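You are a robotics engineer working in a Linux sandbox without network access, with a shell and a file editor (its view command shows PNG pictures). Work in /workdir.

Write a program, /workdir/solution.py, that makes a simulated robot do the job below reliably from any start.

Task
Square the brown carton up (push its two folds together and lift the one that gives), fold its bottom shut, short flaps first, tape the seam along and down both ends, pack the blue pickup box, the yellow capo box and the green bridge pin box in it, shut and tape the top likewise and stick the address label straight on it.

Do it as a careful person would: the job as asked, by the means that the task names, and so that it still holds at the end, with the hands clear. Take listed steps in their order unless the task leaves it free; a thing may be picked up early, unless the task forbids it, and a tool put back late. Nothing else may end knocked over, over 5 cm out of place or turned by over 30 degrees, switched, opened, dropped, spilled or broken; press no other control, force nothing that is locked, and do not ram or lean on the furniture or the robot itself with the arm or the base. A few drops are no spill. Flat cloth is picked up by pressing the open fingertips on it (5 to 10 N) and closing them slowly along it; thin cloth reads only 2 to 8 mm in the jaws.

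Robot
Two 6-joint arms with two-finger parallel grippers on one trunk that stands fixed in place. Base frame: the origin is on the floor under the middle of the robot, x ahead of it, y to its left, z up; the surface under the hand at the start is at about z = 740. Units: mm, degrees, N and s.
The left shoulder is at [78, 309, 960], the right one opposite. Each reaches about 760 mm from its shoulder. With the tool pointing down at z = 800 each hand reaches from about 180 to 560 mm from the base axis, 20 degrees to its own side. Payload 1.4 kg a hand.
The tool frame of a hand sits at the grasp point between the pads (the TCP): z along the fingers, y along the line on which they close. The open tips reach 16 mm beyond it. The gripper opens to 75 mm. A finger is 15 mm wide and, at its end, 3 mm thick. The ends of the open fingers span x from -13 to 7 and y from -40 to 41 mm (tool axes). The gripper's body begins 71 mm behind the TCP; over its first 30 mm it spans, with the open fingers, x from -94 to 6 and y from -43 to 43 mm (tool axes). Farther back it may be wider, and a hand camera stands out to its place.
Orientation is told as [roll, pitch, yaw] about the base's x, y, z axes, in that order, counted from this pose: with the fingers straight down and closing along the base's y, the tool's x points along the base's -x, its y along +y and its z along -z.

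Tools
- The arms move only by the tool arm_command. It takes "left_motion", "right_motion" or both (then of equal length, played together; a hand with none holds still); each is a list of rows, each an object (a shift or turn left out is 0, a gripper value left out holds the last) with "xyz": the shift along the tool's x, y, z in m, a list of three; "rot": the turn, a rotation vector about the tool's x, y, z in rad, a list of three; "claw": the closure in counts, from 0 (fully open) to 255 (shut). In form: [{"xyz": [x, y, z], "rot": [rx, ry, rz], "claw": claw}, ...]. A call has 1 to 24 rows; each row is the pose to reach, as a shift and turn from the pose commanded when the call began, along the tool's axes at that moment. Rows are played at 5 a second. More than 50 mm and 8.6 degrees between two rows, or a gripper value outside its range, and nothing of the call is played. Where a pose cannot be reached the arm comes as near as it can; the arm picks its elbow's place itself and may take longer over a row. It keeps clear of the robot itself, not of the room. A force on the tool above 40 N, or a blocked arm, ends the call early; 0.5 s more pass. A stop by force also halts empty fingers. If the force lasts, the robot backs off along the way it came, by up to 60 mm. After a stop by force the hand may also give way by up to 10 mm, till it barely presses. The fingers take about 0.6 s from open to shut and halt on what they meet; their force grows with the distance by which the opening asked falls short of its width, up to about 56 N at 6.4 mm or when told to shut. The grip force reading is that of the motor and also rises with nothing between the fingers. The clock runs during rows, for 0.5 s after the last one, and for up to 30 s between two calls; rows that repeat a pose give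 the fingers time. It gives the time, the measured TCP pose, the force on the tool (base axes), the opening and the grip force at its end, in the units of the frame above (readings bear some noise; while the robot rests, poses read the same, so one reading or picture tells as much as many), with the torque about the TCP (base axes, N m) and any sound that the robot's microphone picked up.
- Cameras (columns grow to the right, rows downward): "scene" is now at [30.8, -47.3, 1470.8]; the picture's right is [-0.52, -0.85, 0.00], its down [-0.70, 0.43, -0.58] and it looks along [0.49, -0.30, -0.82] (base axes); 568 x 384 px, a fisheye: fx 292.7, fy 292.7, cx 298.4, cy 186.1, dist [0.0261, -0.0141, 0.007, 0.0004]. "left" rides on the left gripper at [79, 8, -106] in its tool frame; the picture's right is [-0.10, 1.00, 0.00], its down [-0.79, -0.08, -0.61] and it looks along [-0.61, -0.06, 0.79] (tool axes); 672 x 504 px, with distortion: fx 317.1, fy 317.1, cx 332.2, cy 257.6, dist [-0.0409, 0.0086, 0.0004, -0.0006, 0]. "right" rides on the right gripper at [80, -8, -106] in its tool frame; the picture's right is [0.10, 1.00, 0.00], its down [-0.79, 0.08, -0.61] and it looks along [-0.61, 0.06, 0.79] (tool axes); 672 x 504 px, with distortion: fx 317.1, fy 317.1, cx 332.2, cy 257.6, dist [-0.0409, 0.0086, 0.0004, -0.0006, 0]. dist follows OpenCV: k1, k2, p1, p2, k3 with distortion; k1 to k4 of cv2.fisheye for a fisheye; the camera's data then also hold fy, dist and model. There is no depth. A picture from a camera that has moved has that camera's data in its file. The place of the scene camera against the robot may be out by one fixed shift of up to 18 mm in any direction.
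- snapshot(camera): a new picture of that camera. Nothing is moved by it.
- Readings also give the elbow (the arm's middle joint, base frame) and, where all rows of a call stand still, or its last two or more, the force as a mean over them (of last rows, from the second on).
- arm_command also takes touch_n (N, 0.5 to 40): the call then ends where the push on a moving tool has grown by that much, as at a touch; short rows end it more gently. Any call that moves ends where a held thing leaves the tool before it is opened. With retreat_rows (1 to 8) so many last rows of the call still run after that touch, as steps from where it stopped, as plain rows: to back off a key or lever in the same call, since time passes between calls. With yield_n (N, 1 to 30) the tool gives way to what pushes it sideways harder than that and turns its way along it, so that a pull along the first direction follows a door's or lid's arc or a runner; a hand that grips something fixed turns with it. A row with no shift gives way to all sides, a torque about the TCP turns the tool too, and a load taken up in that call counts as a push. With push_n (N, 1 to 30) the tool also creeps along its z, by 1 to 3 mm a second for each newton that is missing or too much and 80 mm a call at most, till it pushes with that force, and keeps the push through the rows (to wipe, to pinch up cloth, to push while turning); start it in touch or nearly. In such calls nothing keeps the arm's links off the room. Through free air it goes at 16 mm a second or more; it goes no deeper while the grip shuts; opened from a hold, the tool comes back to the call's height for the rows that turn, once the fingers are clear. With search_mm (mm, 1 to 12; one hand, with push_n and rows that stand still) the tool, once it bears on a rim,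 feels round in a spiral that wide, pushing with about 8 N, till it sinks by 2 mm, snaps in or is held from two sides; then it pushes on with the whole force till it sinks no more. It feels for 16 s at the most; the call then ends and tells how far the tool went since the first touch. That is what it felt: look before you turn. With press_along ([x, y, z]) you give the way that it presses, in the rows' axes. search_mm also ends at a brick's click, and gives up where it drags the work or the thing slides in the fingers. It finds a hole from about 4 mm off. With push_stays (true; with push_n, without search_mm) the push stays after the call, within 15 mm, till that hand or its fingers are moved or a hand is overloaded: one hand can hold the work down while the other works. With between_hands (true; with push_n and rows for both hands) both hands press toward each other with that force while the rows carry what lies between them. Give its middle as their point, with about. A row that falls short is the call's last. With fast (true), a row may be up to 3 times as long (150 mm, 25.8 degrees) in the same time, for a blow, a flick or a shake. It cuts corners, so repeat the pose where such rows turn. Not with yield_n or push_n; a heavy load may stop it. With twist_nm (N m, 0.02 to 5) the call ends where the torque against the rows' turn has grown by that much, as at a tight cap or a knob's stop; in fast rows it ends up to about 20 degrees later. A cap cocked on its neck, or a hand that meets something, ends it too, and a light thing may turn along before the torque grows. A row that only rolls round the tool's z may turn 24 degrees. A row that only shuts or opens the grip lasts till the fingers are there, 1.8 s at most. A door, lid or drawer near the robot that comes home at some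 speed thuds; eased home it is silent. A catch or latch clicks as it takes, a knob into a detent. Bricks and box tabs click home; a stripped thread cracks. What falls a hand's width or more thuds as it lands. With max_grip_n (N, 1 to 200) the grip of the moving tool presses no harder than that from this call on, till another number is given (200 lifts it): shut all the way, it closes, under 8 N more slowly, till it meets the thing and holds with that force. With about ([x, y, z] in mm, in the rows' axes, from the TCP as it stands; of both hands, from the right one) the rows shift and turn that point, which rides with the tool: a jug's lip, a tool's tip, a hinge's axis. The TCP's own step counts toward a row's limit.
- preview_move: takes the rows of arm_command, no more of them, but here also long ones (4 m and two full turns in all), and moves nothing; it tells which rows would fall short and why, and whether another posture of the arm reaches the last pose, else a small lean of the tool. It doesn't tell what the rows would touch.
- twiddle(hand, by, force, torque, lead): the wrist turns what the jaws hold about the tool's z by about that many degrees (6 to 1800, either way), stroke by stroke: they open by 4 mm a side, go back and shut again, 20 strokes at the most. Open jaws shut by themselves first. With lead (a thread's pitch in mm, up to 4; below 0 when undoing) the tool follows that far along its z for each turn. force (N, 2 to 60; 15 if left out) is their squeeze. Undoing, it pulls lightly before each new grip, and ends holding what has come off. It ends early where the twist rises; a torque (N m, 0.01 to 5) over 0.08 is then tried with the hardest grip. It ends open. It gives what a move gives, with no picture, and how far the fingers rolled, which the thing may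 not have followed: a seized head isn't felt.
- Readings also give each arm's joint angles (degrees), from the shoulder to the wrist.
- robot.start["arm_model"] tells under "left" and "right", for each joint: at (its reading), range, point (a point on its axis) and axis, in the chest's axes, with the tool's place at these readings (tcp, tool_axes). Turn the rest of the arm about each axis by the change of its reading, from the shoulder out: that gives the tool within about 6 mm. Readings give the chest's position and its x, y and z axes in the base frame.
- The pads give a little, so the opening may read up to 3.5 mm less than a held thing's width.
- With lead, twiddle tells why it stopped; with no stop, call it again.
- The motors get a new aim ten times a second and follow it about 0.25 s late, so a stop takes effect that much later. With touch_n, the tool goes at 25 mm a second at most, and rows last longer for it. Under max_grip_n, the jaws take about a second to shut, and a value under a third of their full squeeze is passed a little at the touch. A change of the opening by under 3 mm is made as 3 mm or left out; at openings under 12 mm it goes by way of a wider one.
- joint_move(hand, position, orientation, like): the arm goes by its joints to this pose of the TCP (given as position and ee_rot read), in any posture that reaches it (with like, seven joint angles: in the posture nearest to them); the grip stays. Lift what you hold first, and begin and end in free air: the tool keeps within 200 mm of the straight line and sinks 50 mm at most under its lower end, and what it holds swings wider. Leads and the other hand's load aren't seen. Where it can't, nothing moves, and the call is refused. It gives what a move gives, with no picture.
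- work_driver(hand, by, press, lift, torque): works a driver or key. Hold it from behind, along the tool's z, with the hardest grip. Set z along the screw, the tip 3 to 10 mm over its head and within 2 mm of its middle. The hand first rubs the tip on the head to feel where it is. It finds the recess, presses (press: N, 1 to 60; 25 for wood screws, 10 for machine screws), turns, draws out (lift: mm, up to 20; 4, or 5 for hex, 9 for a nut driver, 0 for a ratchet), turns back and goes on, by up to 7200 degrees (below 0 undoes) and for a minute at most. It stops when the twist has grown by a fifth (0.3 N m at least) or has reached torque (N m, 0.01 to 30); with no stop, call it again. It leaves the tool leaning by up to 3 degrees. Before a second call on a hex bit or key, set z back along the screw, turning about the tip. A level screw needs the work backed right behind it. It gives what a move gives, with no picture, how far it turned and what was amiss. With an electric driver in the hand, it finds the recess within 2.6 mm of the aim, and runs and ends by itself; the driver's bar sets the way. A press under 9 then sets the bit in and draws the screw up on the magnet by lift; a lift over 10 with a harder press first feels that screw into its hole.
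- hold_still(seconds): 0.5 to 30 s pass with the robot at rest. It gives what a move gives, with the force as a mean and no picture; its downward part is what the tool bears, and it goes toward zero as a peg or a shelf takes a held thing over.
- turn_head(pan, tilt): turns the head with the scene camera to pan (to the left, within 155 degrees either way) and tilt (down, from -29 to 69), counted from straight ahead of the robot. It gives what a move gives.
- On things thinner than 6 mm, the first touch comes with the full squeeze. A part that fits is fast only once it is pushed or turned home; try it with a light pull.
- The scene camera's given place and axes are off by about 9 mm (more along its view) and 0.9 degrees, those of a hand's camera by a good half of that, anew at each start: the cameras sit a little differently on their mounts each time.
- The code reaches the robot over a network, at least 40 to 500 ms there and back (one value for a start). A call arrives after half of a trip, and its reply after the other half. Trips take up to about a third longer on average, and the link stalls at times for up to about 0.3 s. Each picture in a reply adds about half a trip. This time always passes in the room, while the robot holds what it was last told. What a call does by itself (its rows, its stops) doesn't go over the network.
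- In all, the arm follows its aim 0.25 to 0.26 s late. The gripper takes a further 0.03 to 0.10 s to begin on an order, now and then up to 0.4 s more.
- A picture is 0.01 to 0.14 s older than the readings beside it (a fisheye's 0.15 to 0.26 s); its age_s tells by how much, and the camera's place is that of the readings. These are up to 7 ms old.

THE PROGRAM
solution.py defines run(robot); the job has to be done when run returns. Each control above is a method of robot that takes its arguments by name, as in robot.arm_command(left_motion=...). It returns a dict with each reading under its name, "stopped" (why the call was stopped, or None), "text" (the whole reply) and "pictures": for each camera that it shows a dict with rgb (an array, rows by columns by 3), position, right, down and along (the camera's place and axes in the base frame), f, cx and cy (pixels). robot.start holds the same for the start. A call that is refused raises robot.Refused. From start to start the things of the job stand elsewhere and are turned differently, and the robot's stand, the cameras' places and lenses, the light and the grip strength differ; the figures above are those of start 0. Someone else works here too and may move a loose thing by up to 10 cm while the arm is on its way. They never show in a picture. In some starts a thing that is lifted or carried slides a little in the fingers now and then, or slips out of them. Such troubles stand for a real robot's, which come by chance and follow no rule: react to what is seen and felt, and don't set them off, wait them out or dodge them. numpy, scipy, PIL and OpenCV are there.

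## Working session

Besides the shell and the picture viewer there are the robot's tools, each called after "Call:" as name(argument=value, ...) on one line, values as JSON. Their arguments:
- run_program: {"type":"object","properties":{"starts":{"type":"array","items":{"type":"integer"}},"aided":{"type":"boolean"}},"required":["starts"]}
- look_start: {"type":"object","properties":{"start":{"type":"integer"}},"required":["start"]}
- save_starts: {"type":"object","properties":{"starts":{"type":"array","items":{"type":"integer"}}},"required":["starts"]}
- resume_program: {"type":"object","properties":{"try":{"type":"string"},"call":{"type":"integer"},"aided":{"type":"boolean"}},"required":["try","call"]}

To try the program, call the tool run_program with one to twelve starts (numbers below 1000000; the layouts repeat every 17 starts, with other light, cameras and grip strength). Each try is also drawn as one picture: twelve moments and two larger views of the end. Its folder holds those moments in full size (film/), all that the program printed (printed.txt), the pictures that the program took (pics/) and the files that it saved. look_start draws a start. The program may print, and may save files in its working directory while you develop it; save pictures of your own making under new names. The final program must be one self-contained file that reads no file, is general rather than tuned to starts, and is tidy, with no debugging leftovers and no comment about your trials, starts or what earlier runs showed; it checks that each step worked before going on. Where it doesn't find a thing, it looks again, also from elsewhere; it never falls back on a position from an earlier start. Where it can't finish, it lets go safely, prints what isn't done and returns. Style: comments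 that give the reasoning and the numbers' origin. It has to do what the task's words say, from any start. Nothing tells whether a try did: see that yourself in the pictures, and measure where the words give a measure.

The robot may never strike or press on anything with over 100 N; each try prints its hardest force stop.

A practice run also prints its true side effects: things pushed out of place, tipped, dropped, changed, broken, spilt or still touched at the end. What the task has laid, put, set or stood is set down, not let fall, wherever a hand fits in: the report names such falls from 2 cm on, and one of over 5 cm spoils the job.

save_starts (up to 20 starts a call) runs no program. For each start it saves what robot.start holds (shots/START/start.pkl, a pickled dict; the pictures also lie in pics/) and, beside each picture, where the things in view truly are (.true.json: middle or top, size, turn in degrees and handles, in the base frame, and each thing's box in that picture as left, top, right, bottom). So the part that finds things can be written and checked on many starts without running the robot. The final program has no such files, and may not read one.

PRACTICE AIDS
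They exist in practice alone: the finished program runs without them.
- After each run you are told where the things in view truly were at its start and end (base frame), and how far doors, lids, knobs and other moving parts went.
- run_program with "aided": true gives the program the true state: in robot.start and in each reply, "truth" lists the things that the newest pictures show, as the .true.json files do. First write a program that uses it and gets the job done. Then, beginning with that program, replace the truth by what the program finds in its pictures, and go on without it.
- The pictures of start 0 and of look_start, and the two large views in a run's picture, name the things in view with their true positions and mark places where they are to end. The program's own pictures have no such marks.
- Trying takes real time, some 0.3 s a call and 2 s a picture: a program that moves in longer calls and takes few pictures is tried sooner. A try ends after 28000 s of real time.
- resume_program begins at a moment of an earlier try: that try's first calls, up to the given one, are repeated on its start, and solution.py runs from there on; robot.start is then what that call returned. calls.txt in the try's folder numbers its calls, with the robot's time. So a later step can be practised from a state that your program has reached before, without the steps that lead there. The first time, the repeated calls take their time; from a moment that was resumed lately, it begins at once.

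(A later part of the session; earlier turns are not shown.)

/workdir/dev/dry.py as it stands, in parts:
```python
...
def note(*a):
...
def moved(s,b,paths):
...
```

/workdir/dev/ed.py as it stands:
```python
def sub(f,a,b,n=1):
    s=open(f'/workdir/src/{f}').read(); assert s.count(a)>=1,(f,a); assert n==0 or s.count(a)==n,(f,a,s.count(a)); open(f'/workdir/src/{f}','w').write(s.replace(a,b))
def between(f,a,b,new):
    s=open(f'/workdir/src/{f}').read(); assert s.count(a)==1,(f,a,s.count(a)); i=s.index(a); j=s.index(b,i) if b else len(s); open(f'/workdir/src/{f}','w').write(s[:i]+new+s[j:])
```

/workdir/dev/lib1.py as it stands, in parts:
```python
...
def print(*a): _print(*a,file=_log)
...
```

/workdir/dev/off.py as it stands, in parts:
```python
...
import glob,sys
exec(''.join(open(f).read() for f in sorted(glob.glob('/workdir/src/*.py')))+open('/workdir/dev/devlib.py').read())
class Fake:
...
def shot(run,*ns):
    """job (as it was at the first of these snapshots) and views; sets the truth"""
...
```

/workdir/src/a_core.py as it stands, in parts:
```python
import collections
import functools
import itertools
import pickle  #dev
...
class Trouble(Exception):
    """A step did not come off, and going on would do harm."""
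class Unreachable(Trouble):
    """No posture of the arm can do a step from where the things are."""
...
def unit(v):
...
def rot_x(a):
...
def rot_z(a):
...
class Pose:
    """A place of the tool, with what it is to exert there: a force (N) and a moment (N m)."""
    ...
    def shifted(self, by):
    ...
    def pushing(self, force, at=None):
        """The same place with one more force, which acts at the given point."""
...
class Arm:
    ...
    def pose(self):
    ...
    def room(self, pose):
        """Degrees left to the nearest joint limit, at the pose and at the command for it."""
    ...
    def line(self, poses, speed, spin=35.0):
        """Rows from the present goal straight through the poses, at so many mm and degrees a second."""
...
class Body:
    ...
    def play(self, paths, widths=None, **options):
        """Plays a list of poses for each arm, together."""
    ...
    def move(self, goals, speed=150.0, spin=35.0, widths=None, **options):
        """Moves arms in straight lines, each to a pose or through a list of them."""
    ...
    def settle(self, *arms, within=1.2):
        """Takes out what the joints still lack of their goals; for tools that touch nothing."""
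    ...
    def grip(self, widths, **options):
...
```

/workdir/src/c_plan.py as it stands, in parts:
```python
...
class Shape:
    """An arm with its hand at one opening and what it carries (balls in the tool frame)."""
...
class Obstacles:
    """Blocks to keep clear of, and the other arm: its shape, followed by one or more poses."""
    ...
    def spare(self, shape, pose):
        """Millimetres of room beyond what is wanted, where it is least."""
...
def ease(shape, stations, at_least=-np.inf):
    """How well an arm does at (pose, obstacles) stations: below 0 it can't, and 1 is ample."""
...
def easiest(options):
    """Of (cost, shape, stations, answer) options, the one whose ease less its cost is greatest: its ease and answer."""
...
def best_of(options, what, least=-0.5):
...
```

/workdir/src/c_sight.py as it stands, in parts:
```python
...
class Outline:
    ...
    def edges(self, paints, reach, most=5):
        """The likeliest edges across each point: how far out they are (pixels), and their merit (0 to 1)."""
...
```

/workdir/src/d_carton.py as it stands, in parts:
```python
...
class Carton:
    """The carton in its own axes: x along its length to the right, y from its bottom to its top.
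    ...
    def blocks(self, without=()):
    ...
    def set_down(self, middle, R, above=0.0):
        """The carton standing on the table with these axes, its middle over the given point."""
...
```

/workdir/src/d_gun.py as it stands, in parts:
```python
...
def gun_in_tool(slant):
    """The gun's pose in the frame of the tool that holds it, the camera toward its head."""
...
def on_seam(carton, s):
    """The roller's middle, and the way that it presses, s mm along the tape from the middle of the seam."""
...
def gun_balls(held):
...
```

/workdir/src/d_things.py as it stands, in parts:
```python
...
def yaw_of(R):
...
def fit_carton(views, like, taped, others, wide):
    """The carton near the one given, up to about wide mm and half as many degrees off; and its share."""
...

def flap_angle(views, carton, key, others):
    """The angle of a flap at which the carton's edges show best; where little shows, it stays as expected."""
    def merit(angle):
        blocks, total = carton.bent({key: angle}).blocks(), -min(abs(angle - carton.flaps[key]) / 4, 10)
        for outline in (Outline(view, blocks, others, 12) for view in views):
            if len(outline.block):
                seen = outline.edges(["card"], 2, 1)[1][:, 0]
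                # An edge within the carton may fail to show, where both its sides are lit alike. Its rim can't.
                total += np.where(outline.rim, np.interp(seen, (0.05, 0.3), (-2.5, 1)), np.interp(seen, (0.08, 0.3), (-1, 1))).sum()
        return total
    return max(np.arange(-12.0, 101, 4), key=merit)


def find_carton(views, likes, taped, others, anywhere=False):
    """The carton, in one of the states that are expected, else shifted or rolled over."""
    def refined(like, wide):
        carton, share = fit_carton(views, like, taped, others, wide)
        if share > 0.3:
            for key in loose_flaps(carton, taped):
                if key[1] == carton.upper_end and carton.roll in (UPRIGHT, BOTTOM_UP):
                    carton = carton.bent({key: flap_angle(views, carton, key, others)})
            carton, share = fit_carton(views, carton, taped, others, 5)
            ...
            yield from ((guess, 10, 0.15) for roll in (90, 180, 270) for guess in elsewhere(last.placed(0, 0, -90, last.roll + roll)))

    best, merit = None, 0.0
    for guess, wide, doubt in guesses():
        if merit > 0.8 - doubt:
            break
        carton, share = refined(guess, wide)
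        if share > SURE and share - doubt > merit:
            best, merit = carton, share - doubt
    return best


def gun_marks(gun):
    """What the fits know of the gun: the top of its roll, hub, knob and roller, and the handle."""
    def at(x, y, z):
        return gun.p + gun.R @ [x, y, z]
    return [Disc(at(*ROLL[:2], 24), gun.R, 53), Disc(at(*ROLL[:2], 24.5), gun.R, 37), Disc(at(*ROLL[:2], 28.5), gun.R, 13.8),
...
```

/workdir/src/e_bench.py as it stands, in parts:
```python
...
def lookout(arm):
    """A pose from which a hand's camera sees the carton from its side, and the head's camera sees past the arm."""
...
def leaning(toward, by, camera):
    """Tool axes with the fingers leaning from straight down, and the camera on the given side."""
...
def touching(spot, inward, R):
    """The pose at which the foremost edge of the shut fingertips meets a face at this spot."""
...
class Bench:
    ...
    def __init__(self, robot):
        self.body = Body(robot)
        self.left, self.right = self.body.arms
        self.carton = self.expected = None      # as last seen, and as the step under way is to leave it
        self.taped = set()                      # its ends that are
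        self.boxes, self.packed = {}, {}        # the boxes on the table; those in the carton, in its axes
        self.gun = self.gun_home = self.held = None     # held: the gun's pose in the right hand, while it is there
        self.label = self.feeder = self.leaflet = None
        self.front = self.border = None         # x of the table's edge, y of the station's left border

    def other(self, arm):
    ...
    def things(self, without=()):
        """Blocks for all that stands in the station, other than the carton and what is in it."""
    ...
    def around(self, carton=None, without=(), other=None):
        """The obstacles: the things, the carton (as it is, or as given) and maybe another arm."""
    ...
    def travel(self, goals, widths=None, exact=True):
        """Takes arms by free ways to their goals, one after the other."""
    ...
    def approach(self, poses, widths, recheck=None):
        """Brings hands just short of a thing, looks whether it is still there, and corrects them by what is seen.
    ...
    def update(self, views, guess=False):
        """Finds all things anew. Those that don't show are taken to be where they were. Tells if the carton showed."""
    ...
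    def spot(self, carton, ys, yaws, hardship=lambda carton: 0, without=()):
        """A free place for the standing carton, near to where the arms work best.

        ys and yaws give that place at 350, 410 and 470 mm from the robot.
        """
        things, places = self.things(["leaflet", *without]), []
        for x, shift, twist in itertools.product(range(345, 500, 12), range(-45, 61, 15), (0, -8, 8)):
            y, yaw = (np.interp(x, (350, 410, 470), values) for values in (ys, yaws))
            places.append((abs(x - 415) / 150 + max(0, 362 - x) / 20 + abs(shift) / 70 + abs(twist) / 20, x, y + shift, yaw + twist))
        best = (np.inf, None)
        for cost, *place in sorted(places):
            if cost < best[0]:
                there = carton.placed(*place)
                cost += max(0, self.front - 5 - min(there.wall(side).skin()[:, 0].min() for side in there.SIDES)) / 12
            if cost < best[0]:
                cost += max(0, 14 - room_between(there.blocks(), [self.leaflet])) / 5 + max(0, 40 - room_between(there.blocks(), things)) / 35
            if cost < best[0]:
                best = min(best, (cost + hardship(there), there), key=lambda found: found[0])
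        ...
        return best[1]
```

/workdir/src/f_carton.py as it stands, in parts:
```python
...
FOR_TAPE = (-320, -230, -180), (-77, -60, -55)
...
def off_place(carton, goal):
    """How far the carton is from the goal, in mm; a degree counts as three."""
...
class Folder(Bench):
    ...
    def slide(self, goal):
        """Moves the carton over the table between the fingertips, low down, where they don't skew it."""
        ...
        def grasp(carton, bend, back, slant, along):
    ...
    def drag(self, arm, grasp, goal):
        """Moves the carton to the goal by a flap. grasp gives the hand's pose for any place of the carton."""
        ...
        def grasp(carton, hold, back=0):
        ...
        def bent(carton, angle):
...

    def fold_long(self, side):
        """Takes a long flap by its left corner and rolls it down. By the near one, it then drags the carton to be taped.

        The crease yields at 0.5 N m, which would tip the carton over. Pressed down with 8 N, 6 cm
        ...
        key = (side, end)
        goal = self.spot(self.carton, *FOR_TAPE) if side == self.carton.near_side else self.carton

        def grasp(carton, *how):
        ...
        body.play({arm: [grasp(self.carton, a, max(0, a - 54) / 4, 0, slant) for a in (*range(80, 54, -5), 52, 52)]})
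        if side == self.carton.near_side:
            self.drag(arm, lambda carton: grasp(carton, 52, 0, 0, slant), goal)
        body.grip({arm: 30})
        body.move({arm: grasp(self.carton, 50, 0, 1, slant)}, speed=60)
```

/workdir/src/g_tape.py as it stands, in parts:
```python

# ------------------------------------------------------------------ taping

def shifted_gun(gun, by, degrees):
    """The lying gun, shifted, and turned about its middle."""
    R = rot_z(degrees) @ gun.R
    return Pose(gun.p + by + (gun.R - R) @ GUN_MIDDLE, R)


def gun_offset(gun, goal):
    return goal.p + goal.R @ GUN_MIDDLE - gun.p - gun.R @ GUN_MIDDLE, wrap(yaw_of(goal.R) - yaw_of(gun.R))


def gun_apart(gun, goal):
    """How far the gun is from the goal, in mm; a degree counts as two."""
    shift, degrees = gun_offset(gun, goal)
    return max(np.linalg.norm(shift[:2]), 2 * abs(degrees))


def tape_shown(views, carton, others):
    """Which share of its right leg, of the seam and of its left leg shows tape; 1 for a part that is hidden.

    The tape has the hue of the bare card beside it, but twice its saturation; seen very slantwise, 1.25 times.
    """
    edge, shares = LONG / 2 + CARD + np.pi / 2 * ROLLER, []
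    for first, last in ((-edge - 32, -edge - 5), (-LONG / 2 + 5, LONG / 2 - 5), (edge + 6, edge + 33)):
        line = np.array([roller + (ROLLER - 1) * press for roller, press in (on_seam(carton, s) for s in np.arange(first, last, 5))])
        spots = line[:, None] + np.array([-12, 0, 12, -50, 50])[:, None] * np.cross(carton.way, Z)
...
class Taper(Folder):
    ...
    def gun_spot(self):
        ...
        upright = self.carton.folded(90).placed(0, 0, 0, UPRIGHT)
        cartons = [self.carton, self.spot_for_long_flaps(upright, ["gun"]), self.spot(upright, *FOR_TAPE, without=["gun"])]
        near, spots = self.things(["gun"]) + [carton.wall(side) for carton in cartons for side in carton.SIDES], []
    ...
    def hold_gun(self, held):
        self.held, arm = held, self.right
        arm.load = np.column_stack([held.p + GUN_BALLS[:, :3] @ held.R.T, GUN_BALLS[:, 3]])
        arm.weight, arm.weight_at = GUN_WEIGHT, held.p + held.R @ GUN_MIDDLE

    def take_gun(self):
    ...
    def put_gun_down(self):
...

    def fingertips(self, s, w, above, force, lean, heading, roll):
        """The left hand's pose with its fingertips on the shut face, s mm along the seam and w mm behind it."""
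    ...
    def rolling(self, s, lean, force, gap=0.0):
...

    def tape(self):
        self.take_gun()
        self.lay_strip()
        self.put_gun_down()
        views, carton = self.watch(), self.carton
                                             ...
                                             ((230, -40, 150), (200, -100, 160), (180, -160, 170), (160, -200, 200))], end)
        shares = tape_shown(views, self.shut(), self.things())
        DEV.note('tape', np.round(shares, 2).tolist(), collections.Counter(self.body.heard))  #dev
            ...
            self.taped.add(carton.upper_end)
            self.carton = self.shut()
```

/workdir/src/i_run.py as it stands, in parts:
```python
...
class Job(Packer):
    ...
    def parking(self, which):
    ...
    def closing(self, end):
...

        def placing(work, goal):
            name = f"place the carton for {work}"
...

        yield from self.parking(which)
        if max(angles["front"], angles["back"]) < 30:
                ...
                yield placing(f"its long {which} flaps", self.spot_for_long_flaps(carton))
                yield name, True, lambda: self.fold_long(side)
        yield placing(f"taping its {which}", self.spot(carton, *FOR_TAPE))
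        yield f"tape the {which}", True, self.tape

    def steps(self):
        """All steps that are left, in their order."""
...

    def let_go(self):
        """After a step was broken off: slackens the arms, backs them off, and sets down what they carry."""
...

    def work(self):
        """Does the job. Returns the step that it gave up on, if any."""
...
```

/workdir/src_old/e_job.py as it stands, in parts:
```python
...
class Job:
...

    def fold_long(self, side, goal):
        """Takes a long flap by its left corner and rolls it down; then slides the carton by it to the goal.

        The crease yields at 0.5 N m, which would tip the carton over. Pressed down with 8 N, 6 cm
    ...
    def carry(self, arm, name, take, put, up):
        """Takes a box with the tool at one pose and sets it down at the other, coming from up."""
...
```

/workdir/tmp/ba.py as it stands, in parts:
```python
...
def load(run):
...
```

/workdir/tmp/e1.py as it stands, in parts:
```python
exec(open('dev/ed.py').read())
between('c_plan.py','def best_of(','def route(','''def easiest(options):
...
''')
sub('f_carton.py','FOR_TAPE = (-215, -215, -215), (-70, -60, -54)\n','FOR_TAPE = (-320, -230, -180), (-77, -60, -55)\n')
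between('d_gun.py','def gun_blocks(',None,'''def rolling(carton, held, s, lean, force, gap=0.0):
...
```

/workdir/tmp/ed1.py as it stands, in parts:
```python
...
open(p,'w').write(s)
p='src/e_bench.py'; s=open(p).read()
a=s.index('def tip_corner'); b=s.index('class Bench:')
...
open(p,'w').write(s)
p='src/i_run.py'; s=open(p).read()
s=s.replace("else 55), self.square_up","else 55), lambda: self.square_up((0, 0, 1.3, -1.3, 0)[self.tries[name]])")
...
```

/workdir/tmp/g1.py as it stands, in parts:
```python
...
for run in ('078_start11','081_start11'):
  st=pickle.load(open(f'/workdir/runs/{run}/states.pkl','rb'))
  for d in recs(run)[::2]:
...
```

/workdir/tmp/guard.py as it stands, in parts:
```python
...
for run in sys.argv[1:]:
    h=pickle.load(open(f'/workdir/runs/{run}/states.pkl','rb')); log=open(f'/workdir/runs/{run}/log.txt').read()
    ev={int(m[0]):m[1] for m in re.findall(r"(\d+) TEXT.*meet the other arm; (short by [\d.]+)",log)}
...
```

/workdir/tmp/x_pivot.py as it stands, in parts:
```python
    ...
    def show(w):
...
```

```bash
cd /workdir; cat > tmp/e2.py <<'EOF'
exec(open('dev/ed.py').read())
sub('g_tape.py','''# ------------------------------------------------------------------ taping

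''','''# ------------------------------------------------------------------ taping

# Places on a strip, in mm from the middle of the seam: just short of the carton's edge, just round it, and the end.
TOP = LONG / 2 + CARD - 10
WALL = TOP + 10 + np.pi / 2 * ROLLER + 12
FOOT = WALL - 12 + LEG
LAST_LEAN = 46      # of the gun on its way down; below 41 degrees the blade bears on the wall, and cuts


def shut(carton):
    return carton.bent({(side, carton.upper_end): 90 for side in Carton.SIDES})


def fingertips(carton, s, w, above, force, lean, heading, roll):
    """The left hand's pose with its fingertips on the shut face, s mm along the seam and w mm behind it."""
    way = carton.way
    toward, tip = -rot_z(heading) @ way, carton.middle + s * way + w * np.cross(way, Z) + (FACE + above) * Z
    return touching(tip, -Z, leaning(toward, lean, -toward) @ rot_z(roll)).pushing(-force * Z, tip)


''')
sub('g_tape.py','''    edge, shares = LONG / 2 + CARD + np.pi / 2 * ROLLER, []
    for first, last in ((-edge - 32, -edge - 5), (-LONG / 2 + 5, LONG / 2 - 5), (edge + 6, edge + 33)):
''','''    shares = []
    for first, last in ((-WALL - 20, -WALL + 7), (-TOP, TOP + 1), (WALL - 6, WALL + 21)):
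''')
sub('g_tape.py','self.spot(upright, *FOR_TAPE, without=["gun"])]','self.spot_for_tape(upright, ["gun"])]')
sub('g_tape.py','''        arm.load = np.column_stack([held.p + GUN_BALLS[:, :3] @ held.R.T, GUN_BALLS[:, 3]])
        arm.weight, arm.weight_at = GUN_WEIGHT, held.p + held.R @ GUN_MIDDLE
''','''        arm.load, arm.weight, arm.weight_at = gun_balls(held), GUN_WEIGHT, held.p + held.R @ GUN_MIDDLE
''')
between('g_tape.py','    def fingertips(self','    def tape(self)','''    def taping(self, carton, things):
        """The ease of the hardest part of a strip, and how the left hand steadies the carton for its last leg."""
        held, carton = gun_in_tool(SLANT), shut(carton)
        gun, hand, free = Shape(self.right, 22, gun_balls(held)), Shape(self.left, 0), Obstacles(things)
        way = [rolling(carton, held, *step) for step in (
            (TOP, LAST_LEAN, 0), (WALL, LAST_LEAN, 6), (FOOT + 5, LAST_LEAN, 5), (FOOT + 5, 33, 5), (FOOT + 5, 44, 0, 8),
            (-FOOT, -5, 0, 50), (-FOOT, -5, 6), (-TOP, 0, 7), (TOP, 35, 7))]
        way = [pose.pushing(GUN_WEIGHT * Z, pose.p + pose.R @ (held.p + held.R @ GUN_MIDDLE)) for pose in way]
        own = ease(gun, [(pose, free) for pose in way], -1)
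        if own <= -1:
            return own, None
        behind = Obstacles(things + carton.blocks(), (gun, *way[:3]))
        found, how = easiest([(abs(how[0] - 50) / 300 + how[1] / 200 + how[2] / 100 + abs(how[3] + 30) / 300 + abs(how[4]) / 600, hand,
                               [(fingertips(carton, *how[:2], above, force, *how[2:]), behind) for above, force in ((0, 13), (30, 0))], how)
                              for how in itertools.product((50, 85), (45, 58, 66), (46, 54, 62, 75), (-40, -55, -70), (0, -45, -90))])
        return min(own, found), how

    def spot_for_tape(self, carton, without=()):
        def hardship(there):
            key = (*np.round(there.middle / [1, 1, 30]), round(yaw_of(there.R)))
            if key not in self.eases:
                self.eases[key] = self.taping(there, [self.leaflet])[0]
            return 1.5 * max(0, 0.8 - self.eases[key])
        return self.spot(carton, *FOR_TAPE, hardship, without)

    def hold_shut(self):
        """Presses both long flaps down with the left hand, a fingertip on each; the jaws close as they sink.

        The leaning hand would slide back along the seam; a seventh of the force, pushed along it, stops that.
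        """
        body, arm = self.body, self.left

        def straddle(above, force, lean):
            return fingertips(self.carton, 60, 0, above, force, lean, 0, 0).pushing(-force / 7 * self.carton.way)

        shape, free = self.shape(arm, 40), self.around(shut(self.carton))
        beside = self.around(shut(self.carton), other=(self.shape(self.right), rolling(self.carton, self.held, -10, 0, 7)))
        lean = best_of([(lean / 100, shape, [(straddle(70, 0, lean), free), (straddle(0, 14, lean), beside)], lean)
                        for lean in (34, 38, 42, 46, 52, 60)], "hold the flaps shut", -1.5)
        self.approach(lambda: {arm: straddle(75, 0, lean)}, {arm: OPEN})
        for above, force, width in ((42, 0, OPEN), (25, 5, 62), (13, 8, 44), (3, 12, 28), (0, 14, 18)):
            body.move({arm: straddle(above, force, lean)}, speed=30, widths={arm: width})
        DEV.watched(self, 'shut', arm)  #dev
        if abs(arm.pose.p[2] - arm.goal.p[2]) > 18:
            raise Trouble("the long flaps don't go down together")
        self.expected, self.carton = self.carton, shut(self.carton)

    def lay_strip(self, brace):
        """Lays one strip: up the right end, along the seam and down the left end.

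        The tape sticks under 4 N or more. On an edge that push would throw the soft arm off its way,
        so the roller goes round the edges just clear of them.
        """
        body, left, right = self.body, self.left, self.right
        aside = Pose([330, 380, 1080], rpy(0, -30, 10))

        def gun(*step):
            return rolling(self.carton, self.held, *step)

        def roll(*steps, speed=30):
            """Goes through (s, lean, force, gap) steps; the left hand bears a third of the push against an end."""
            paths = {right: right.line([gun(*step) for step in steps], speed)}
            against = [hold.pushing(-row.force * [1, 1, 0] / 3) for row in paths[right]]
            if hold.force.any() and any(np.linalg.norm(pose.force - left.goal.force) > 0.9 for pose in against):
                paths[left] = against
            body.play(paths)
            DEV.rolled(self, steps[-1])  #dev

        def beyond(s):
            """How far the roller is from where it should be."""
            return right.pose.p + right.pose.R @ self.held.p - on_seam(self.carton, s)[0]

        def feel(s, lean):
            """Rests the roller on a face, too lightly to stick, and so learns where that face is."""
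            body.settle(right)
            for _ in range(5):
                roll((s, lean, 0), (s, lean, 2), speed=15)
                press = on_seam(self.carton, s)[1]
                farther = beyond(s) @ press
                self.carton = self.carton.moved(self.carton.middle + farther * press, self.carton.R)
                if abs(farther) < 3:
                    return
            raise Trouble("the roller does not find the carton")

        def round_edge(first, last):
            """Goes from one (s, lean, gap) to the other."""
            roll((*first[:2], 0, 0), *[(s, lean, 0, gap) for s, lean, gap in np.linspace(first, last, 5)])

        def let_go():
            body.move({left: [Pose(left.pose.p, left.goal.R), Pose(left.pose.p + 45 * unit(Z - left.goal.R[:, 2]), left.goal.R)]}, speed=60)

        self.travel({right: gun(-FOOT, -5, 0, 50)}, exact=False)
        DEV.in_hand(self, 'upright')  #dev
        self.hold_shut()
        hold = left.goal
        body.move({right: gun(-FOOT, -5, 0, 10)}, speed=60)
        feel(-FOOT, -5)
        roll((-FOOT, -5, 6), (-WALL, -5, 6))
        round_edge((-WALL, -5, 6), (-TOP, 0, 12))     # at this end the flaps may gape a little
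        feel(-TOP, 0)
        roll((-TOP, 0, 7), (-10, 0, 7))
        # Half of the strip holds the flaps. The left hand makes room, and comes back behind the gun.
        let_go()
        self.travel({left: aside}, {left: 0}, exact=False)
        hold = left.goal
        roll((TOP, 35, 7))
        roll((TOP, 35, 2), (TOP, LAST_LEAN, 0, 5))
        feel(TOP, LAST_LEAN)
        self.travel({left: fingertips(self.carton, *brace[:2], 30, 0, *brace[2:])})
        body.move({left: [fingertips(self.carton, *brace[:2], 0, force, *brace[2:]) for force in (0, 14)]}, speed=25)
        hold = left.goal
        round_edge((TOP, LAST_LEAN, 6), (WALL + 3, LAST_LEAN, 6))
        for _ in range(3):
            if beyond(WALL + 3)[2] > 4.5:       # it rests on the edge: the carton has crept along with it
                self.carton = self.carton.moved(self.carton.middle + 6 * self.carton.way, self.carton.R)
                roll((WALL - 6, LAST_LEAN, 0, 6), (WALL + 3, LAST_LEAN, 0, 6))
        feel(WALL + 3, LAST_LEAN)
        roll((WALL + 3, LAST_LEAN, 5), (FOOT + 5, LAST_LEAN, 5))
        roll((FOOT + 5, 33, 5))
        roll((FOOT + 5, 44, 0), (FOOT + 5, 44, 0, 8))
        let_go()
        self.travel({left: aside}, exact=False)
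        body.move({right: gun(FOOT, 30, 0, 35).shifted(90 * Z)}, speed=80)
        self.expected = None

''')
sub('g_tape.py','''        self.take_gun()
        self.lay_strip()
''','''        found, brace = self.taping(self.carton, self.things(["gun"]))
        DEV.note('choose brace', round(found, 2), brace)  #dev
        if found < -1:
            raise Unreachable("no way to tape the carton")
        self.take_gun()
        self.lay_strip(brace)
''')
sub('g_tape.py','tape_shown(views, self.shut(), self.things())','tape_shown(views, shut(carton), self.things())')
sub('g_tape.py','self.carton = self.shut()','self.carton = shut(carton)')
sub('e_bench.py','''        self.front = self.border = None ''','''        self.eases = {}                         # how well the carton can be taped at the places tried so far
        self.front = self.border = None ''')
sub('e_bench.py','(0, -8, 8)):','(0, -4, 4, -8, 8)):')
sub('f_carton.py','''    def fold_long(self, side):
        """Takes a long flap by its left corner and rolls it down. By the near one, it then drags the carton to be taped.
''','''    def fold_long(self, side, goal):
        """Takes a long flap by its left corner, rolls it down, and drags the carton by it to the goal.
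''')
sub('f_carton.py','''        goal = self.spot(self.carton, *FOR_TAPE) if side == self.carton.near_side else self.carton
''','')
sub('f_carton.py','''        if side == self.carton.near_side:
            self.drag(arm, lambda carton: grasp(carton, 52, 0, 0, slant), goal)
''','''        if side == self.carton.near_side:
            self.drag(arm, lambda carton: grasp(carton, 52, 0, 0, slant), goal)
''')
between('i_run.py','        def placing(','        yield from self.parking(which)','''        def placing(work, goal, due=False):
            name = f"place the carton for {work}"
            return name, self.tries[name] < 2 and (due or off_place(carton, goal) > 35), lambda: self.slide(goal)

''')
sub('i_run.py','''                yield name, True, lambda: self.fold_long(side)
        yield placing(f"taping its {which}", self.spot(carton, *FOR_TAPE))
''','''                yield name, True, lambda: self.fold_long(side, self.spot_for_tape(carton) if side == carton.near_side else carton)
        goal = self.spot_for_tape(carton)
        here, there = (self.taping(place, self.things(["gun"]))[0] for place in (carton, goal))
        yield placing(f"taping its {which}", goal, here < min(0.2, there - 0.2))
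''')
EOF
python3 tmp/e2.py; cat tmp/dry.py dev/dryall.sh; grep -n "FOR_TAPE" src/*.py
```

```text
# dry run of the whole job on layouts; draws tmp/plan{n}.png
from off import *
def draw(im,blocks,col,th=1):
    for b in blocks:
        P=b.skin()[:,:2]; cv2.polylines(im,[cv2.convexHull(np.c_[(400-P[:,1])*.36,(820-P[:,0])*.36].astype(np.int32))],True,col,th,cv2.LINE_AA)
for n in map(int,sys.argv[1:]):
    job=make_dry(loads(open(f'/workdir/tmp/job{n}.pkl','rb').read())['job'])
    f=open(f'/workdir/tmp/dry{n}.txt','w',buffering=1); DEV.note=lambda *a:print(*a,file=f)
    t0=DEV.t0=time.time(); DEV.states={}; im=np.full((260,430,3),255,np.uint8); cv2.putText(im,str(n),(4,250),0,.7,(0,0,0),2)
    draw(im,job.things()+job.neighbours()[:2]+[Block([job.front+280,job.border-408,0],np.eye(3),[560,816,1])],(0,0,0)); draw(im,job.carton.blocks(),(190,190,190))
    def step(j,name):
        DEV.note(f'== {name} #{j.tries[name]} ({time.time()-t0:.0f} s) {brief(j.carton,False)}')
        col=next((c for k,c in (('fold the left b',(0,160,0)),('fold the back',(255,0,0)),('tape the',(0,0,255)),('stand',(0,160,255))) if name.startswith(k)),None)
        if col: draw(im,[j.carton.wall(s) for s in Carton.SIDES],col)
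        if 'tape the' in name: draw(im,gun_blocks(j.gun),(200,0,200))
        if j.tries[name]>2: raise SystemExit
    DEV.step=step
    try: r=job.work()
    except SystemExit: r='stuck'
    except Exception: r='crash'; DEV.note(traceback.format_exc())
    DEV.note('END',r,job.body.robot.rows); print(n,r,round(time.time()-t0),job.body.robot.rows,flush=True); cv2.imwrite(f'/workdir/tmp/plan{n}.png',im)
export OMP_NUM_THREADS=1 OPENBLAS_NUM_THREADS=1; cd /workdir
(timeout 570 dev/py tmp/dry.py 0 1 2 3 4 5 6 7 16 > tmp/d0.txt 2>&1 & timeout 570 dev/py tmp/dry.py 8 9 10 11 12 13 14 15 > tmp/d1.txt 2>&1; wait); cat tmp/d0.txt tmp/d1.txt | grep -v letting | paste -s -d,
for n in $(seq 0 16); do grep -B1 TROUBLE tmp/dry$n.txt | grep -v '^--' | head -2 | sed "s/^/$n: /" | cut -c1-200; done
src/f_carton.py:10:FOR_TAPE = (-320, -230, -180), (-77, -60, -55)
src/g_tape.py:166:        return self.spot(carton, *FOR_TAPE, hardship, without)
```

```bash
cd /workdir; cat > tmp/e3.py <<'EOF'
exec(open('dev/ed.py').read())
sub('a_core.py','import collections\n','import collections\nimport contextlib\n')
between('i_run.py','    def let_go(self)','    def work(self)','''    def back_off(self, arm):
        """Moves a hand that is close to something by 5 cm, to where it has most room."""
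        other = self.other(arm)
        shape, around = self.shape(arm), self.around(other=(self.shape(other), other.goal))
        ways = [arm.goal.shifted(50 * unit(up * Z - back * arm.goal.R[:, 2] + out * X))
                for up, back, out in ((0.3, 1, 0), (1, 1, 0), (1, 0, 0), (1, 0, 0.6))]
        ways = [way for way in ways if arm.room(way) > 0]
        if ways and around.spare(shape, arm.goal) < 15:
            self.body.move({arm: max(ways, key=lambda way: around.spare(shape, way))}, speed=50)

    def let_go(self):
        """After a step was broken off: slackens the arms, backs them off, and sets down what they carry."""
        body = self.body
        for arm in body.arms:
            if arm.load is not None and arm.width < 12:     # it has slipped out
                arm.load, arm.weight, self.held = None, 0.0, None if arm is self.right else self.held
        empty = [arm for arm in body.arms if arm.load is None]
        for arms, step in ((body.arms, lambda arm: body.move({arm: arm.pose})),
                           (empty, lambda arm: body.grip({arm: max(arm.width + 12, 20)}, max_grip_n=200)),
                           (body.arms, self.back_off),
                           (empty, lambda arm: self.travel({arm: lookout(arm)}, exact=False))):
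            for arm in arms:
                with contextlib.suppress(Trouble, body.robot.Refused):      # the next move may still come off
                    step(arm)
        for arm in body.arms:
            if self.held and arm is self.right:
                self.put_gun_down()
            elif arm.load is not None:
                self.travel({arm: self.carried[2].shifted(55 * Z)})
                self.put(arm, self.carried[2], 55 * Z)

''')
EOF
python3 tmp/e3.py
python3 - <<'EOF'
s=open('/workdir/dev/devlib.py').read()
s=s.replace("done = {}\n    def conv(x):","done = {}\n    def conv(x):")
s=s.replace("o.__dict__.update({k: conv(v) for k, v in x.items() if k != '__class'}); return o","o.__dict__.update(dict(eases={}) if x['__class'] == 'Job' else {}); o.__dict__.update({k: conv(v) for k, v in x.items() if k != '__class'}); return o")
open('/workdir/dev/devlib.py','w').write(s)
EOF
ls runs/059*; tail -20 runs/059*/printed.txt | cut -c1-250; sed -n '/== .* turn the carton from 270/,/== .* pack the blue/p' runs/095_start3/log.txt | grep -v '^route\|^dry\|^box\|^label\|^gun' | cut -c1-170 | head -40
```

```text
calls.txt
film
film.png
log.txt
p154.pkl
pics
printed.txt
solution.py
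states.pkl
v154s.jpg
Traceback (most recent call last):
  File "solution.py", line 1324, in run
    job.travel({R:job.rolling(-182,12,0,60)})
    ~~~~~~~~~~^^^^^^^^^^^^^^^^^^^^^^^^^^^^^^^
  File "solution.py", line 884, in travel
    raise Trouble(f"the {arm.name} arm met something on its way")
<run_path>.Trouble: the right arm met something on its way
== 435 turn the carton from 270 degrees #1 (617 s)
choose turn the carton 0.69 [50, -15, 0] 
choose turn the carton 1.0 [40, -40, 0] 
recheck 0.87 [-0.3  0.2  0.9]
   442 close [425 -213 867] y-59 r270 sq86 FB90 RB90 BB90 BT-3 LB90 | err [0 2 1] [0 0 0] sq-1 
carton 0.12 [ 417.3 -225.   823.4] 180
carton 0.8 [ 424.3 -220.9  865.5] 270
carton 0.51 [ 469.4 -207.1  818.5] 180
carton 0.52 [ 472.3 -221.3  819. ] 180
carton 0.8 [ 424.3 -221.   865.6] 270
carton 0.78 [ 424.5 -221.2  865.5] 270
carton 0.5 [ 469.1 -207.3  818.7] 180
carton 0.81 [ 424.2 -221.1  865.7] 270
   457 watch [424 -221 866] y-75 r270 sq91 FB90 RB90 BB90 BT-3 LB90 | err [0 2 73] [45 -174 0] sq4 
== 457 turn the carton from 270 degrees #2 (642 s)
choose turn the carton 1.0 [40, 15, 0] 
choose turn the carton 0.91 [50, -30, 0] 
recheck 0.7 [-0.8 -1.7  1.8]
   462 close [423 -223 868] y-76 r270 sq92 FB90 RB90 BB90 BT-3 LB90 | err [0 1 75] [44 -175 0] sq4 
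carton 0.78 [ 417.4 -220.   818.9] 180
carton 0.2 [ 425.  -212.3  866.6] 270
carton 0.77 [ 417.4 -219.7  819. ] 180
carton 0.77 [ 417.5 -220.4  818.8] 180
carton 0.37 [ 376.4 -221.8  866.6] 270
carton 0.32 [ 378.  -221.8  865. ] 270
carton 0.78 [ 417.3 -219.9  819. ] 180
carton 0.29 [ 384.7 -222.5  862.4] 270
   477 watch [417 -220 819] y-77 r180 sq91 FB90 FT-3 RB90 BB90 BT-3 LB90 | err [74 15 0] [-39 176 0] sq3 
== 477 turn the carton from 180 degrees #1 (663 s)
choose turn the carton 1.0 [40, 15, 0] 
choose turn the carton 1.0 [40, -15, 0] 
recheck 0.68 [-2.1  2.5  4. ]
   482 close [415 -217 823] y-77 r180 sq92 FB90 FT-3 RB90 RT-3 BB90 BT-3 LB90 | err [71 18 4] [-39 176 0] sq4 
491 STOP stopped in row 12 (right hand): the force on the tool passed its limit at 40 N (the readings are from after th
491 TROUBLE stopped in row 12 (right hand): the force on the tool passed its limit at 40 N (the readings are from after the stop); the commanded pose is now the measured 
pinned left [-4.3 -0.7  1.3] [-0.1 -0.3  0.1]
pinned right [-0.8  1.1 -0.5] [-0.1  0.2 -0.1]
carton 0.33 [ 436.3 -211.5  824.5] 180
carton 0.93 [ 402.1 -219.1  791.6] 90
   509 watch [402 -219 792] y-84 r90 sq88 FB90 RB90 BB90 LB90 | err [0 1 -1] [0 0 0] sq0 
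```

```bash
cd /workdir; cat > tmp/tw.py <<'EOF'
from off import *
import re
DEV.note=lambda *a:None
def evidence(views, carton, others):
    blocks,total=carton.blocks(),0
    for outline in (Outline(view, blocks, others, 12) for view in views):
        if len(outline.block):
            seen = outline.edges(["card"], 2, 1)[1][:, 0]
            total += np.where(outline.rim, np.interp(seen, (0.05, 0.3), (-2.5, 1)), np.interp(seen, (0.08, 0.3), (-1, 1))).sum()
    return total
def twin(c):
    R=c.R@rot_x(180); mid=c.middle+c.R[:,1]*(FLAP-CARD)
    t=Carton(c.p,c.R,180-c.square if 0 else c.square,{k:(v if k[1]<0 else 0.) for k,v in c.flaps.items()})
    return t.set_down(mid,R)
for run in sys.argv[1:]:
    L=open(f'/workdir/runs/{run}/log.txt').read().split('\n')
    for i,l in enumerate(L):
        m=re.match(r'== (\d+) (turn the carton from|pack the blue)',l)
        if not m: continue
        n=int(m[1])
        try: job,views=shot(run,n-2,n-1,n)
        except Exception as e: continue
        st=pickle.load(open(f'/workdir/runs/{run}/states.pkl','rb'))[n]; job=loads(st[1])['job']; c=job.carton; oth=job.things()
        t,sh=fit_carton(views,twin(c),job.taped,oth,8)
        c2,sh2=fit_carton(views,c,job.taped,oth,5)
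        err=[x for x in L[i-3:i] if ' watch ' in x][-1].split('|')[1][:34]
        print(run,n,c.roll,f'own {sh2:.2f} {evidence(views,c2,oth):.0f} twin {sh:.2f} {evidence(views,t,oth):.0f}',err,flush=True)
EOF
export OMP_NUM_THREADS=1 OPENBLAS_NUM_THREADS=1; (dev/py tmp/tw.py 095_start{0,3,8,1} > tmp/o0.txt 2>&1 & dev/py tmp/tw.py 095_start{7,9,10,12} > tmp/o1.txt 2>&1; wait); cat tmp/o0.txt tmp/o1.txt
```

```text
095_start0 379 270 own 0.86 270 twin 0.67 -3  err [0 1 1] [0 0 0] sq-0 
095_start0 401 270 own 0.85 296 twin 0.93 519  err [1 1 74] [-69 166 0] sq5 
095_start0 423 180 own 0.88 216 twin 0.94 385  err [74 17 2] [-39 176 0] sq5 
095_start0 443 90 own 0.95 561 twin 0.81 224  err [1 1 0] [0 0 0] sq0 
095_start3 435 270 own 0.86 184 twin 0.65 4  err [1 1 0] [0 0 0] sq-1 
095_start3 457 270 own 0.80 212 twin 0.92 497  err [0 2 73] [45 -174 0] sq4 
095_start3 477 180 own 0.77 129 twin 0.86 365  err [74 15 0] [-39 176 0] sq3 
095_start3 553 90 own 0.93 527 twin 0.80 188  err [1 1 0] [0 0 0] sq0 
095_start8 370 270 own 0.89 298 twin 0.69 79  err [2 0 1] [0 0 0] sq0 
095_start8 392 270 own 0.74 181 twin 0.87 412  err [2 2 75] [46 -174 0] sq4 
095_start8 414 180 own 0.77 204 twin 0.88 391  err [75 10 2] [-25 178 0] sq5 
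095_start8 434 90 own 0.95 544 twin 0.78 166  err [1 1 0] [0 0 0] sq-0 
095_start1 381 270 own 0.85 294 twin 0.70 36  err [1 0 1] [0 0 1] sq0 
095_start1 402 180 own 0.91 381 twin 0.83 188  err [2 0 1] [0 0 0] sq1 
095_start1 424 90 own 0.93 519 twin 0.82 265  err [1 1 0] [0 0 0] sq0 
095_start12 355 270 own 0.86 134 twin 0.67 -32  err [2 0 1] [0 0 0] sq-0 
095_start12 377 180 own 0.87 307 twin 0.69 136  err [2 -1 2] [0 0 0] sq-0 
095_start12 396 90 own 0.94 533 twin 0.83 252  err [3 0 1] [0 0 0] sq0 
095_start12 424 90 own 0.94 534 twin 0.82 256  err [3 0 1] [0 0 0] sq0 
```

```bash
cd /workdir; cat > tmp/e4.py <<'EOF'
exec(open('dev/ed.py').read())
between('d_things.py','def flap_angle(','def find_carton(','''def evidence(views, carton, others):
    """How well the carton's edges show. One within it may fail to, where both its sides are lit alike; its rim can't."""
    total = 0.0
    for outline in (Outline(view, carton.blocks(), others, 12) for view in views):
        if len(outline.block):
            seen = outline.edges(["card"], 2, 1)[1][:, 0]
            total += np.where(outline.rim, np.interp(seen, (0.05, 0.3), (-2.5, 1)), np.interp(seen, (0.08, 0.3), (-1, 1))).sum()
    return total


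def flap_angle(views, carton, key, others):
    """The angle of a flap at which the carton's edges show best; where little shows, it stays as expected."""
    return max(np.arange(-12.0, 101, 4),
               key=lambda angle: evidence(views, carton.bent({key: angle}), others) - min(abs(angle - carton.flaps[key]) / 4, 10))


''')
sub('d_things.py','''            best, merit = carton, share - doubt
    return best
''','''            best, merit = carton, share - doubt
    if best and taped == {-1} and max(best.flaps[side, 1] for side in best.SIDES) < 25:
        # With its top flaps straight, it has the same outline when it is rolled half round.
        twin = best.bent({(side, 1): 0 for side in best.SIDES}).set_down(best.middle + (FLAP - CARD) * best.R[:, 1], best.R @ rot_x(180))
        twin, _ = fit_carton(views, twin, taped, others, 8)
        best = max(best, twin, key=lambda carton: evidence(views, carton, others))
    return best
''')
EOF
python3 tmp/e4.py; bash dev/dryall.sh
```

```text
0 None 35 3700,1 None 36 3640,2 None 35 3728,3 None 35 3881,4 None 131 3924,5 None 63 3754,6 None 33 3624,7 stuck 26 2233,16 None 43 3756,8 None 42 3711,9 None 79 3845,10 stuck 19 2013,11 None 61 3704,12 None 47 3706,13 None 83 3844,14 None 36 3724,15 None 46 3620
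1: choose fetch the blue pickup box NONE
1: 0 TROUBLE no way to fetch the blue pickup box
7: choose fetch the green bridge pin box NONE
7: 0 TROUBLE no way to fetch the green bridge pin box
10: choose fetch the green bridge pin box NONE
10: 0 TROUBLE no way to fetch the green bridge pin box
```

```bash
cd /workdir; grep -h "brace\|hold the flaps" tmp/dry{0,1,2,3,4,5,6,7,8,9,10,11,12,13,14,15,16}.txt | cut -c1-110 | paste - - | head -40; for n in 1 7 10; do grep -B4 -m1 TROUBLE tmp/dry$n.txt | cut -c1-200; done; python3 dev/mont.py tmp/m.png 3 1 tmp/plan{1,7,10,8,9,14}.png
```

```text
choose brace 1.0 (85, 66, 54, -40, -90)	choose hold the flaps shut 1.0 38 
choose brace 1.0 (85, 58, 54, -40, -45)	choose hold the flaps shut 1.0 34 
choose brace 1.0 (85, 58, 54, -40, -90)	choose hold the flaps shut 1.0 38 
choose brace 1.0 (85, 66, 46, -40, -45)	choose hold the flaps shut 1.0 34 
choose brace 1.0 (85, 58, 54, -40, -90)	choose hold the flaps shut 1.0 38 
choose brace 1.0 (85, 66, 46, -40, -45)	choose hold the flaps shut 1.0 34 
choose brace 1.0 (85, 58, 54, -40, -90)	choose hold the flaps shut 1.0 38 
choose brace 1.0 (50, 58, 62, -40, -45)	choose hold the flaps shut 1.0 34 
choose brace 0.98 (85, 66, 54, -40, -90)	choose hold the flaps shut 1.0 34 
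choose brace 0.84 (85, 66, 62, -40, -90)	choose hold the flaps shut 1.0 38 
choose brace 1.0 (85, 66, 46, -40, -90)	choose hold the flaps shut 1.0 38 
choose brace 1.0 (85, 45, 54, -40, -45)	choose hold the flaps shut 1.0 34 
choose brace 1.0 (85, 58, 54, -40, -90)	choose hold the flaps shut 1.0 38 
choose brace 1.0 (50, 58, 62, -40, -45)	choose hold the flaps shut 1.0 34 
choose brace 0.96 (85, 66, 62, -40, -90)	choose hold the flaps shut 1.0 42 
choose brace 0.96 (85, 58, 62, -40, -90)	choose hold the flaps shut 1.0 42 
choose brace 1.0 (85, 58, 54, -40, -90)	choose hold the flaps shut 1.0 34 
choose brace 0.76 (85, 66, 75, -40, -45)	choose hold the flaps shut 1.0 46 
choose brace 0.64 (85, 66, 75, -40, -45)	choose hold the flaps shut 1.0 34 
choose brace 0.96 (85, 66, 62, -40, -90)	choose hold the flaps shut 1.0 38 
choose brace 1.0 (85, 66, 54, -40, -45)	choose hold the flaps shut 1.0 38 
choose brace 1.0 (85, 66, 46, -40, -45)	choose hold the flaps shut 1.0 34 
choose brace 1.0 (85, 66, 54, -40, -45)	choose hold the flaps shut 1.0 38 
choose brace 1.0 (85, 66, 46, -40, -45)	choose hold the flaps shut 1.0 34 
choose brace 1.0 (85, 66, 46, -40, -90)	choose hold the flaps shut 1.0 38 
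choose brace 1.0 (85, 45, 54, -40, -45)	choose hold the flaps shut 1.0 34 
choose brace 1.0 (85, 58, 54, -40, -90)	choose hold the flaps shut 0.96 38 
choose brace 1.0 (85, 58, 54, -40, -45)	choose hold the flaps shut 1.0 34 
choose brace 0.99 (85, 66, 54, -40, -45)	choose hold the flaps shut 1.0 38 
choose brace 1.0 (85, 66, 46, -40, -45)	choose hold the flaps shut 1.0 34 
choose brace 1.0 (85, 66, 54, -40, -45)	choose hold the flaps shut 1.0 38 
choose brace 1.0 (85, 66, 46, -40, -45)	choose hold the flaps shut 1.0 34 
route right 0.0 11 [13 13] 
== pack the blue pickup box #1 (16 s) [417 -224 792] y-82 r90 sq89 
choose pack the blue pickup box -0.55 [3, 1, 4] station 0/6 room 41 q[68 46 86 47 91 -20] gap -5 to 1 [20 0 790] by [7 62 -62 0] deck -2
choose fetch the blue pickup box NONE
0 TROUBLE no way to fetch the blue pickup box
route right 0.0 10 [13 13] 
== pack the green bridge pin box #1 (25 s) [441 -220 792] y-82 r90 sq89 
choose pack the green bridge pin box -48.35 [3, 1, 16] station 1/6 room -49 q[221 164 222 136 227 165] gap -94 to 1 [20 0 790] by 9 deck -98
choose fetch the green bridge pin box NONE
0 TROUBLE no way to fetch the green bridge pin box
route right 0.0 10 [13 13] 
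== pack the green bridge pin box #1 (18 s) [441 -220 792] y-82 r90 sq89 
choose pack the green bridge pin box -48.23 [3, 1, 16] station 1/6 room -48 q[218 163 220 130 221 166] gap -90 to 1 [20 0 790] by 9 deck -98
choose fetch the green bridge pin box NONE
0 TROUBLE no way to fetch the green bridge pin box
```

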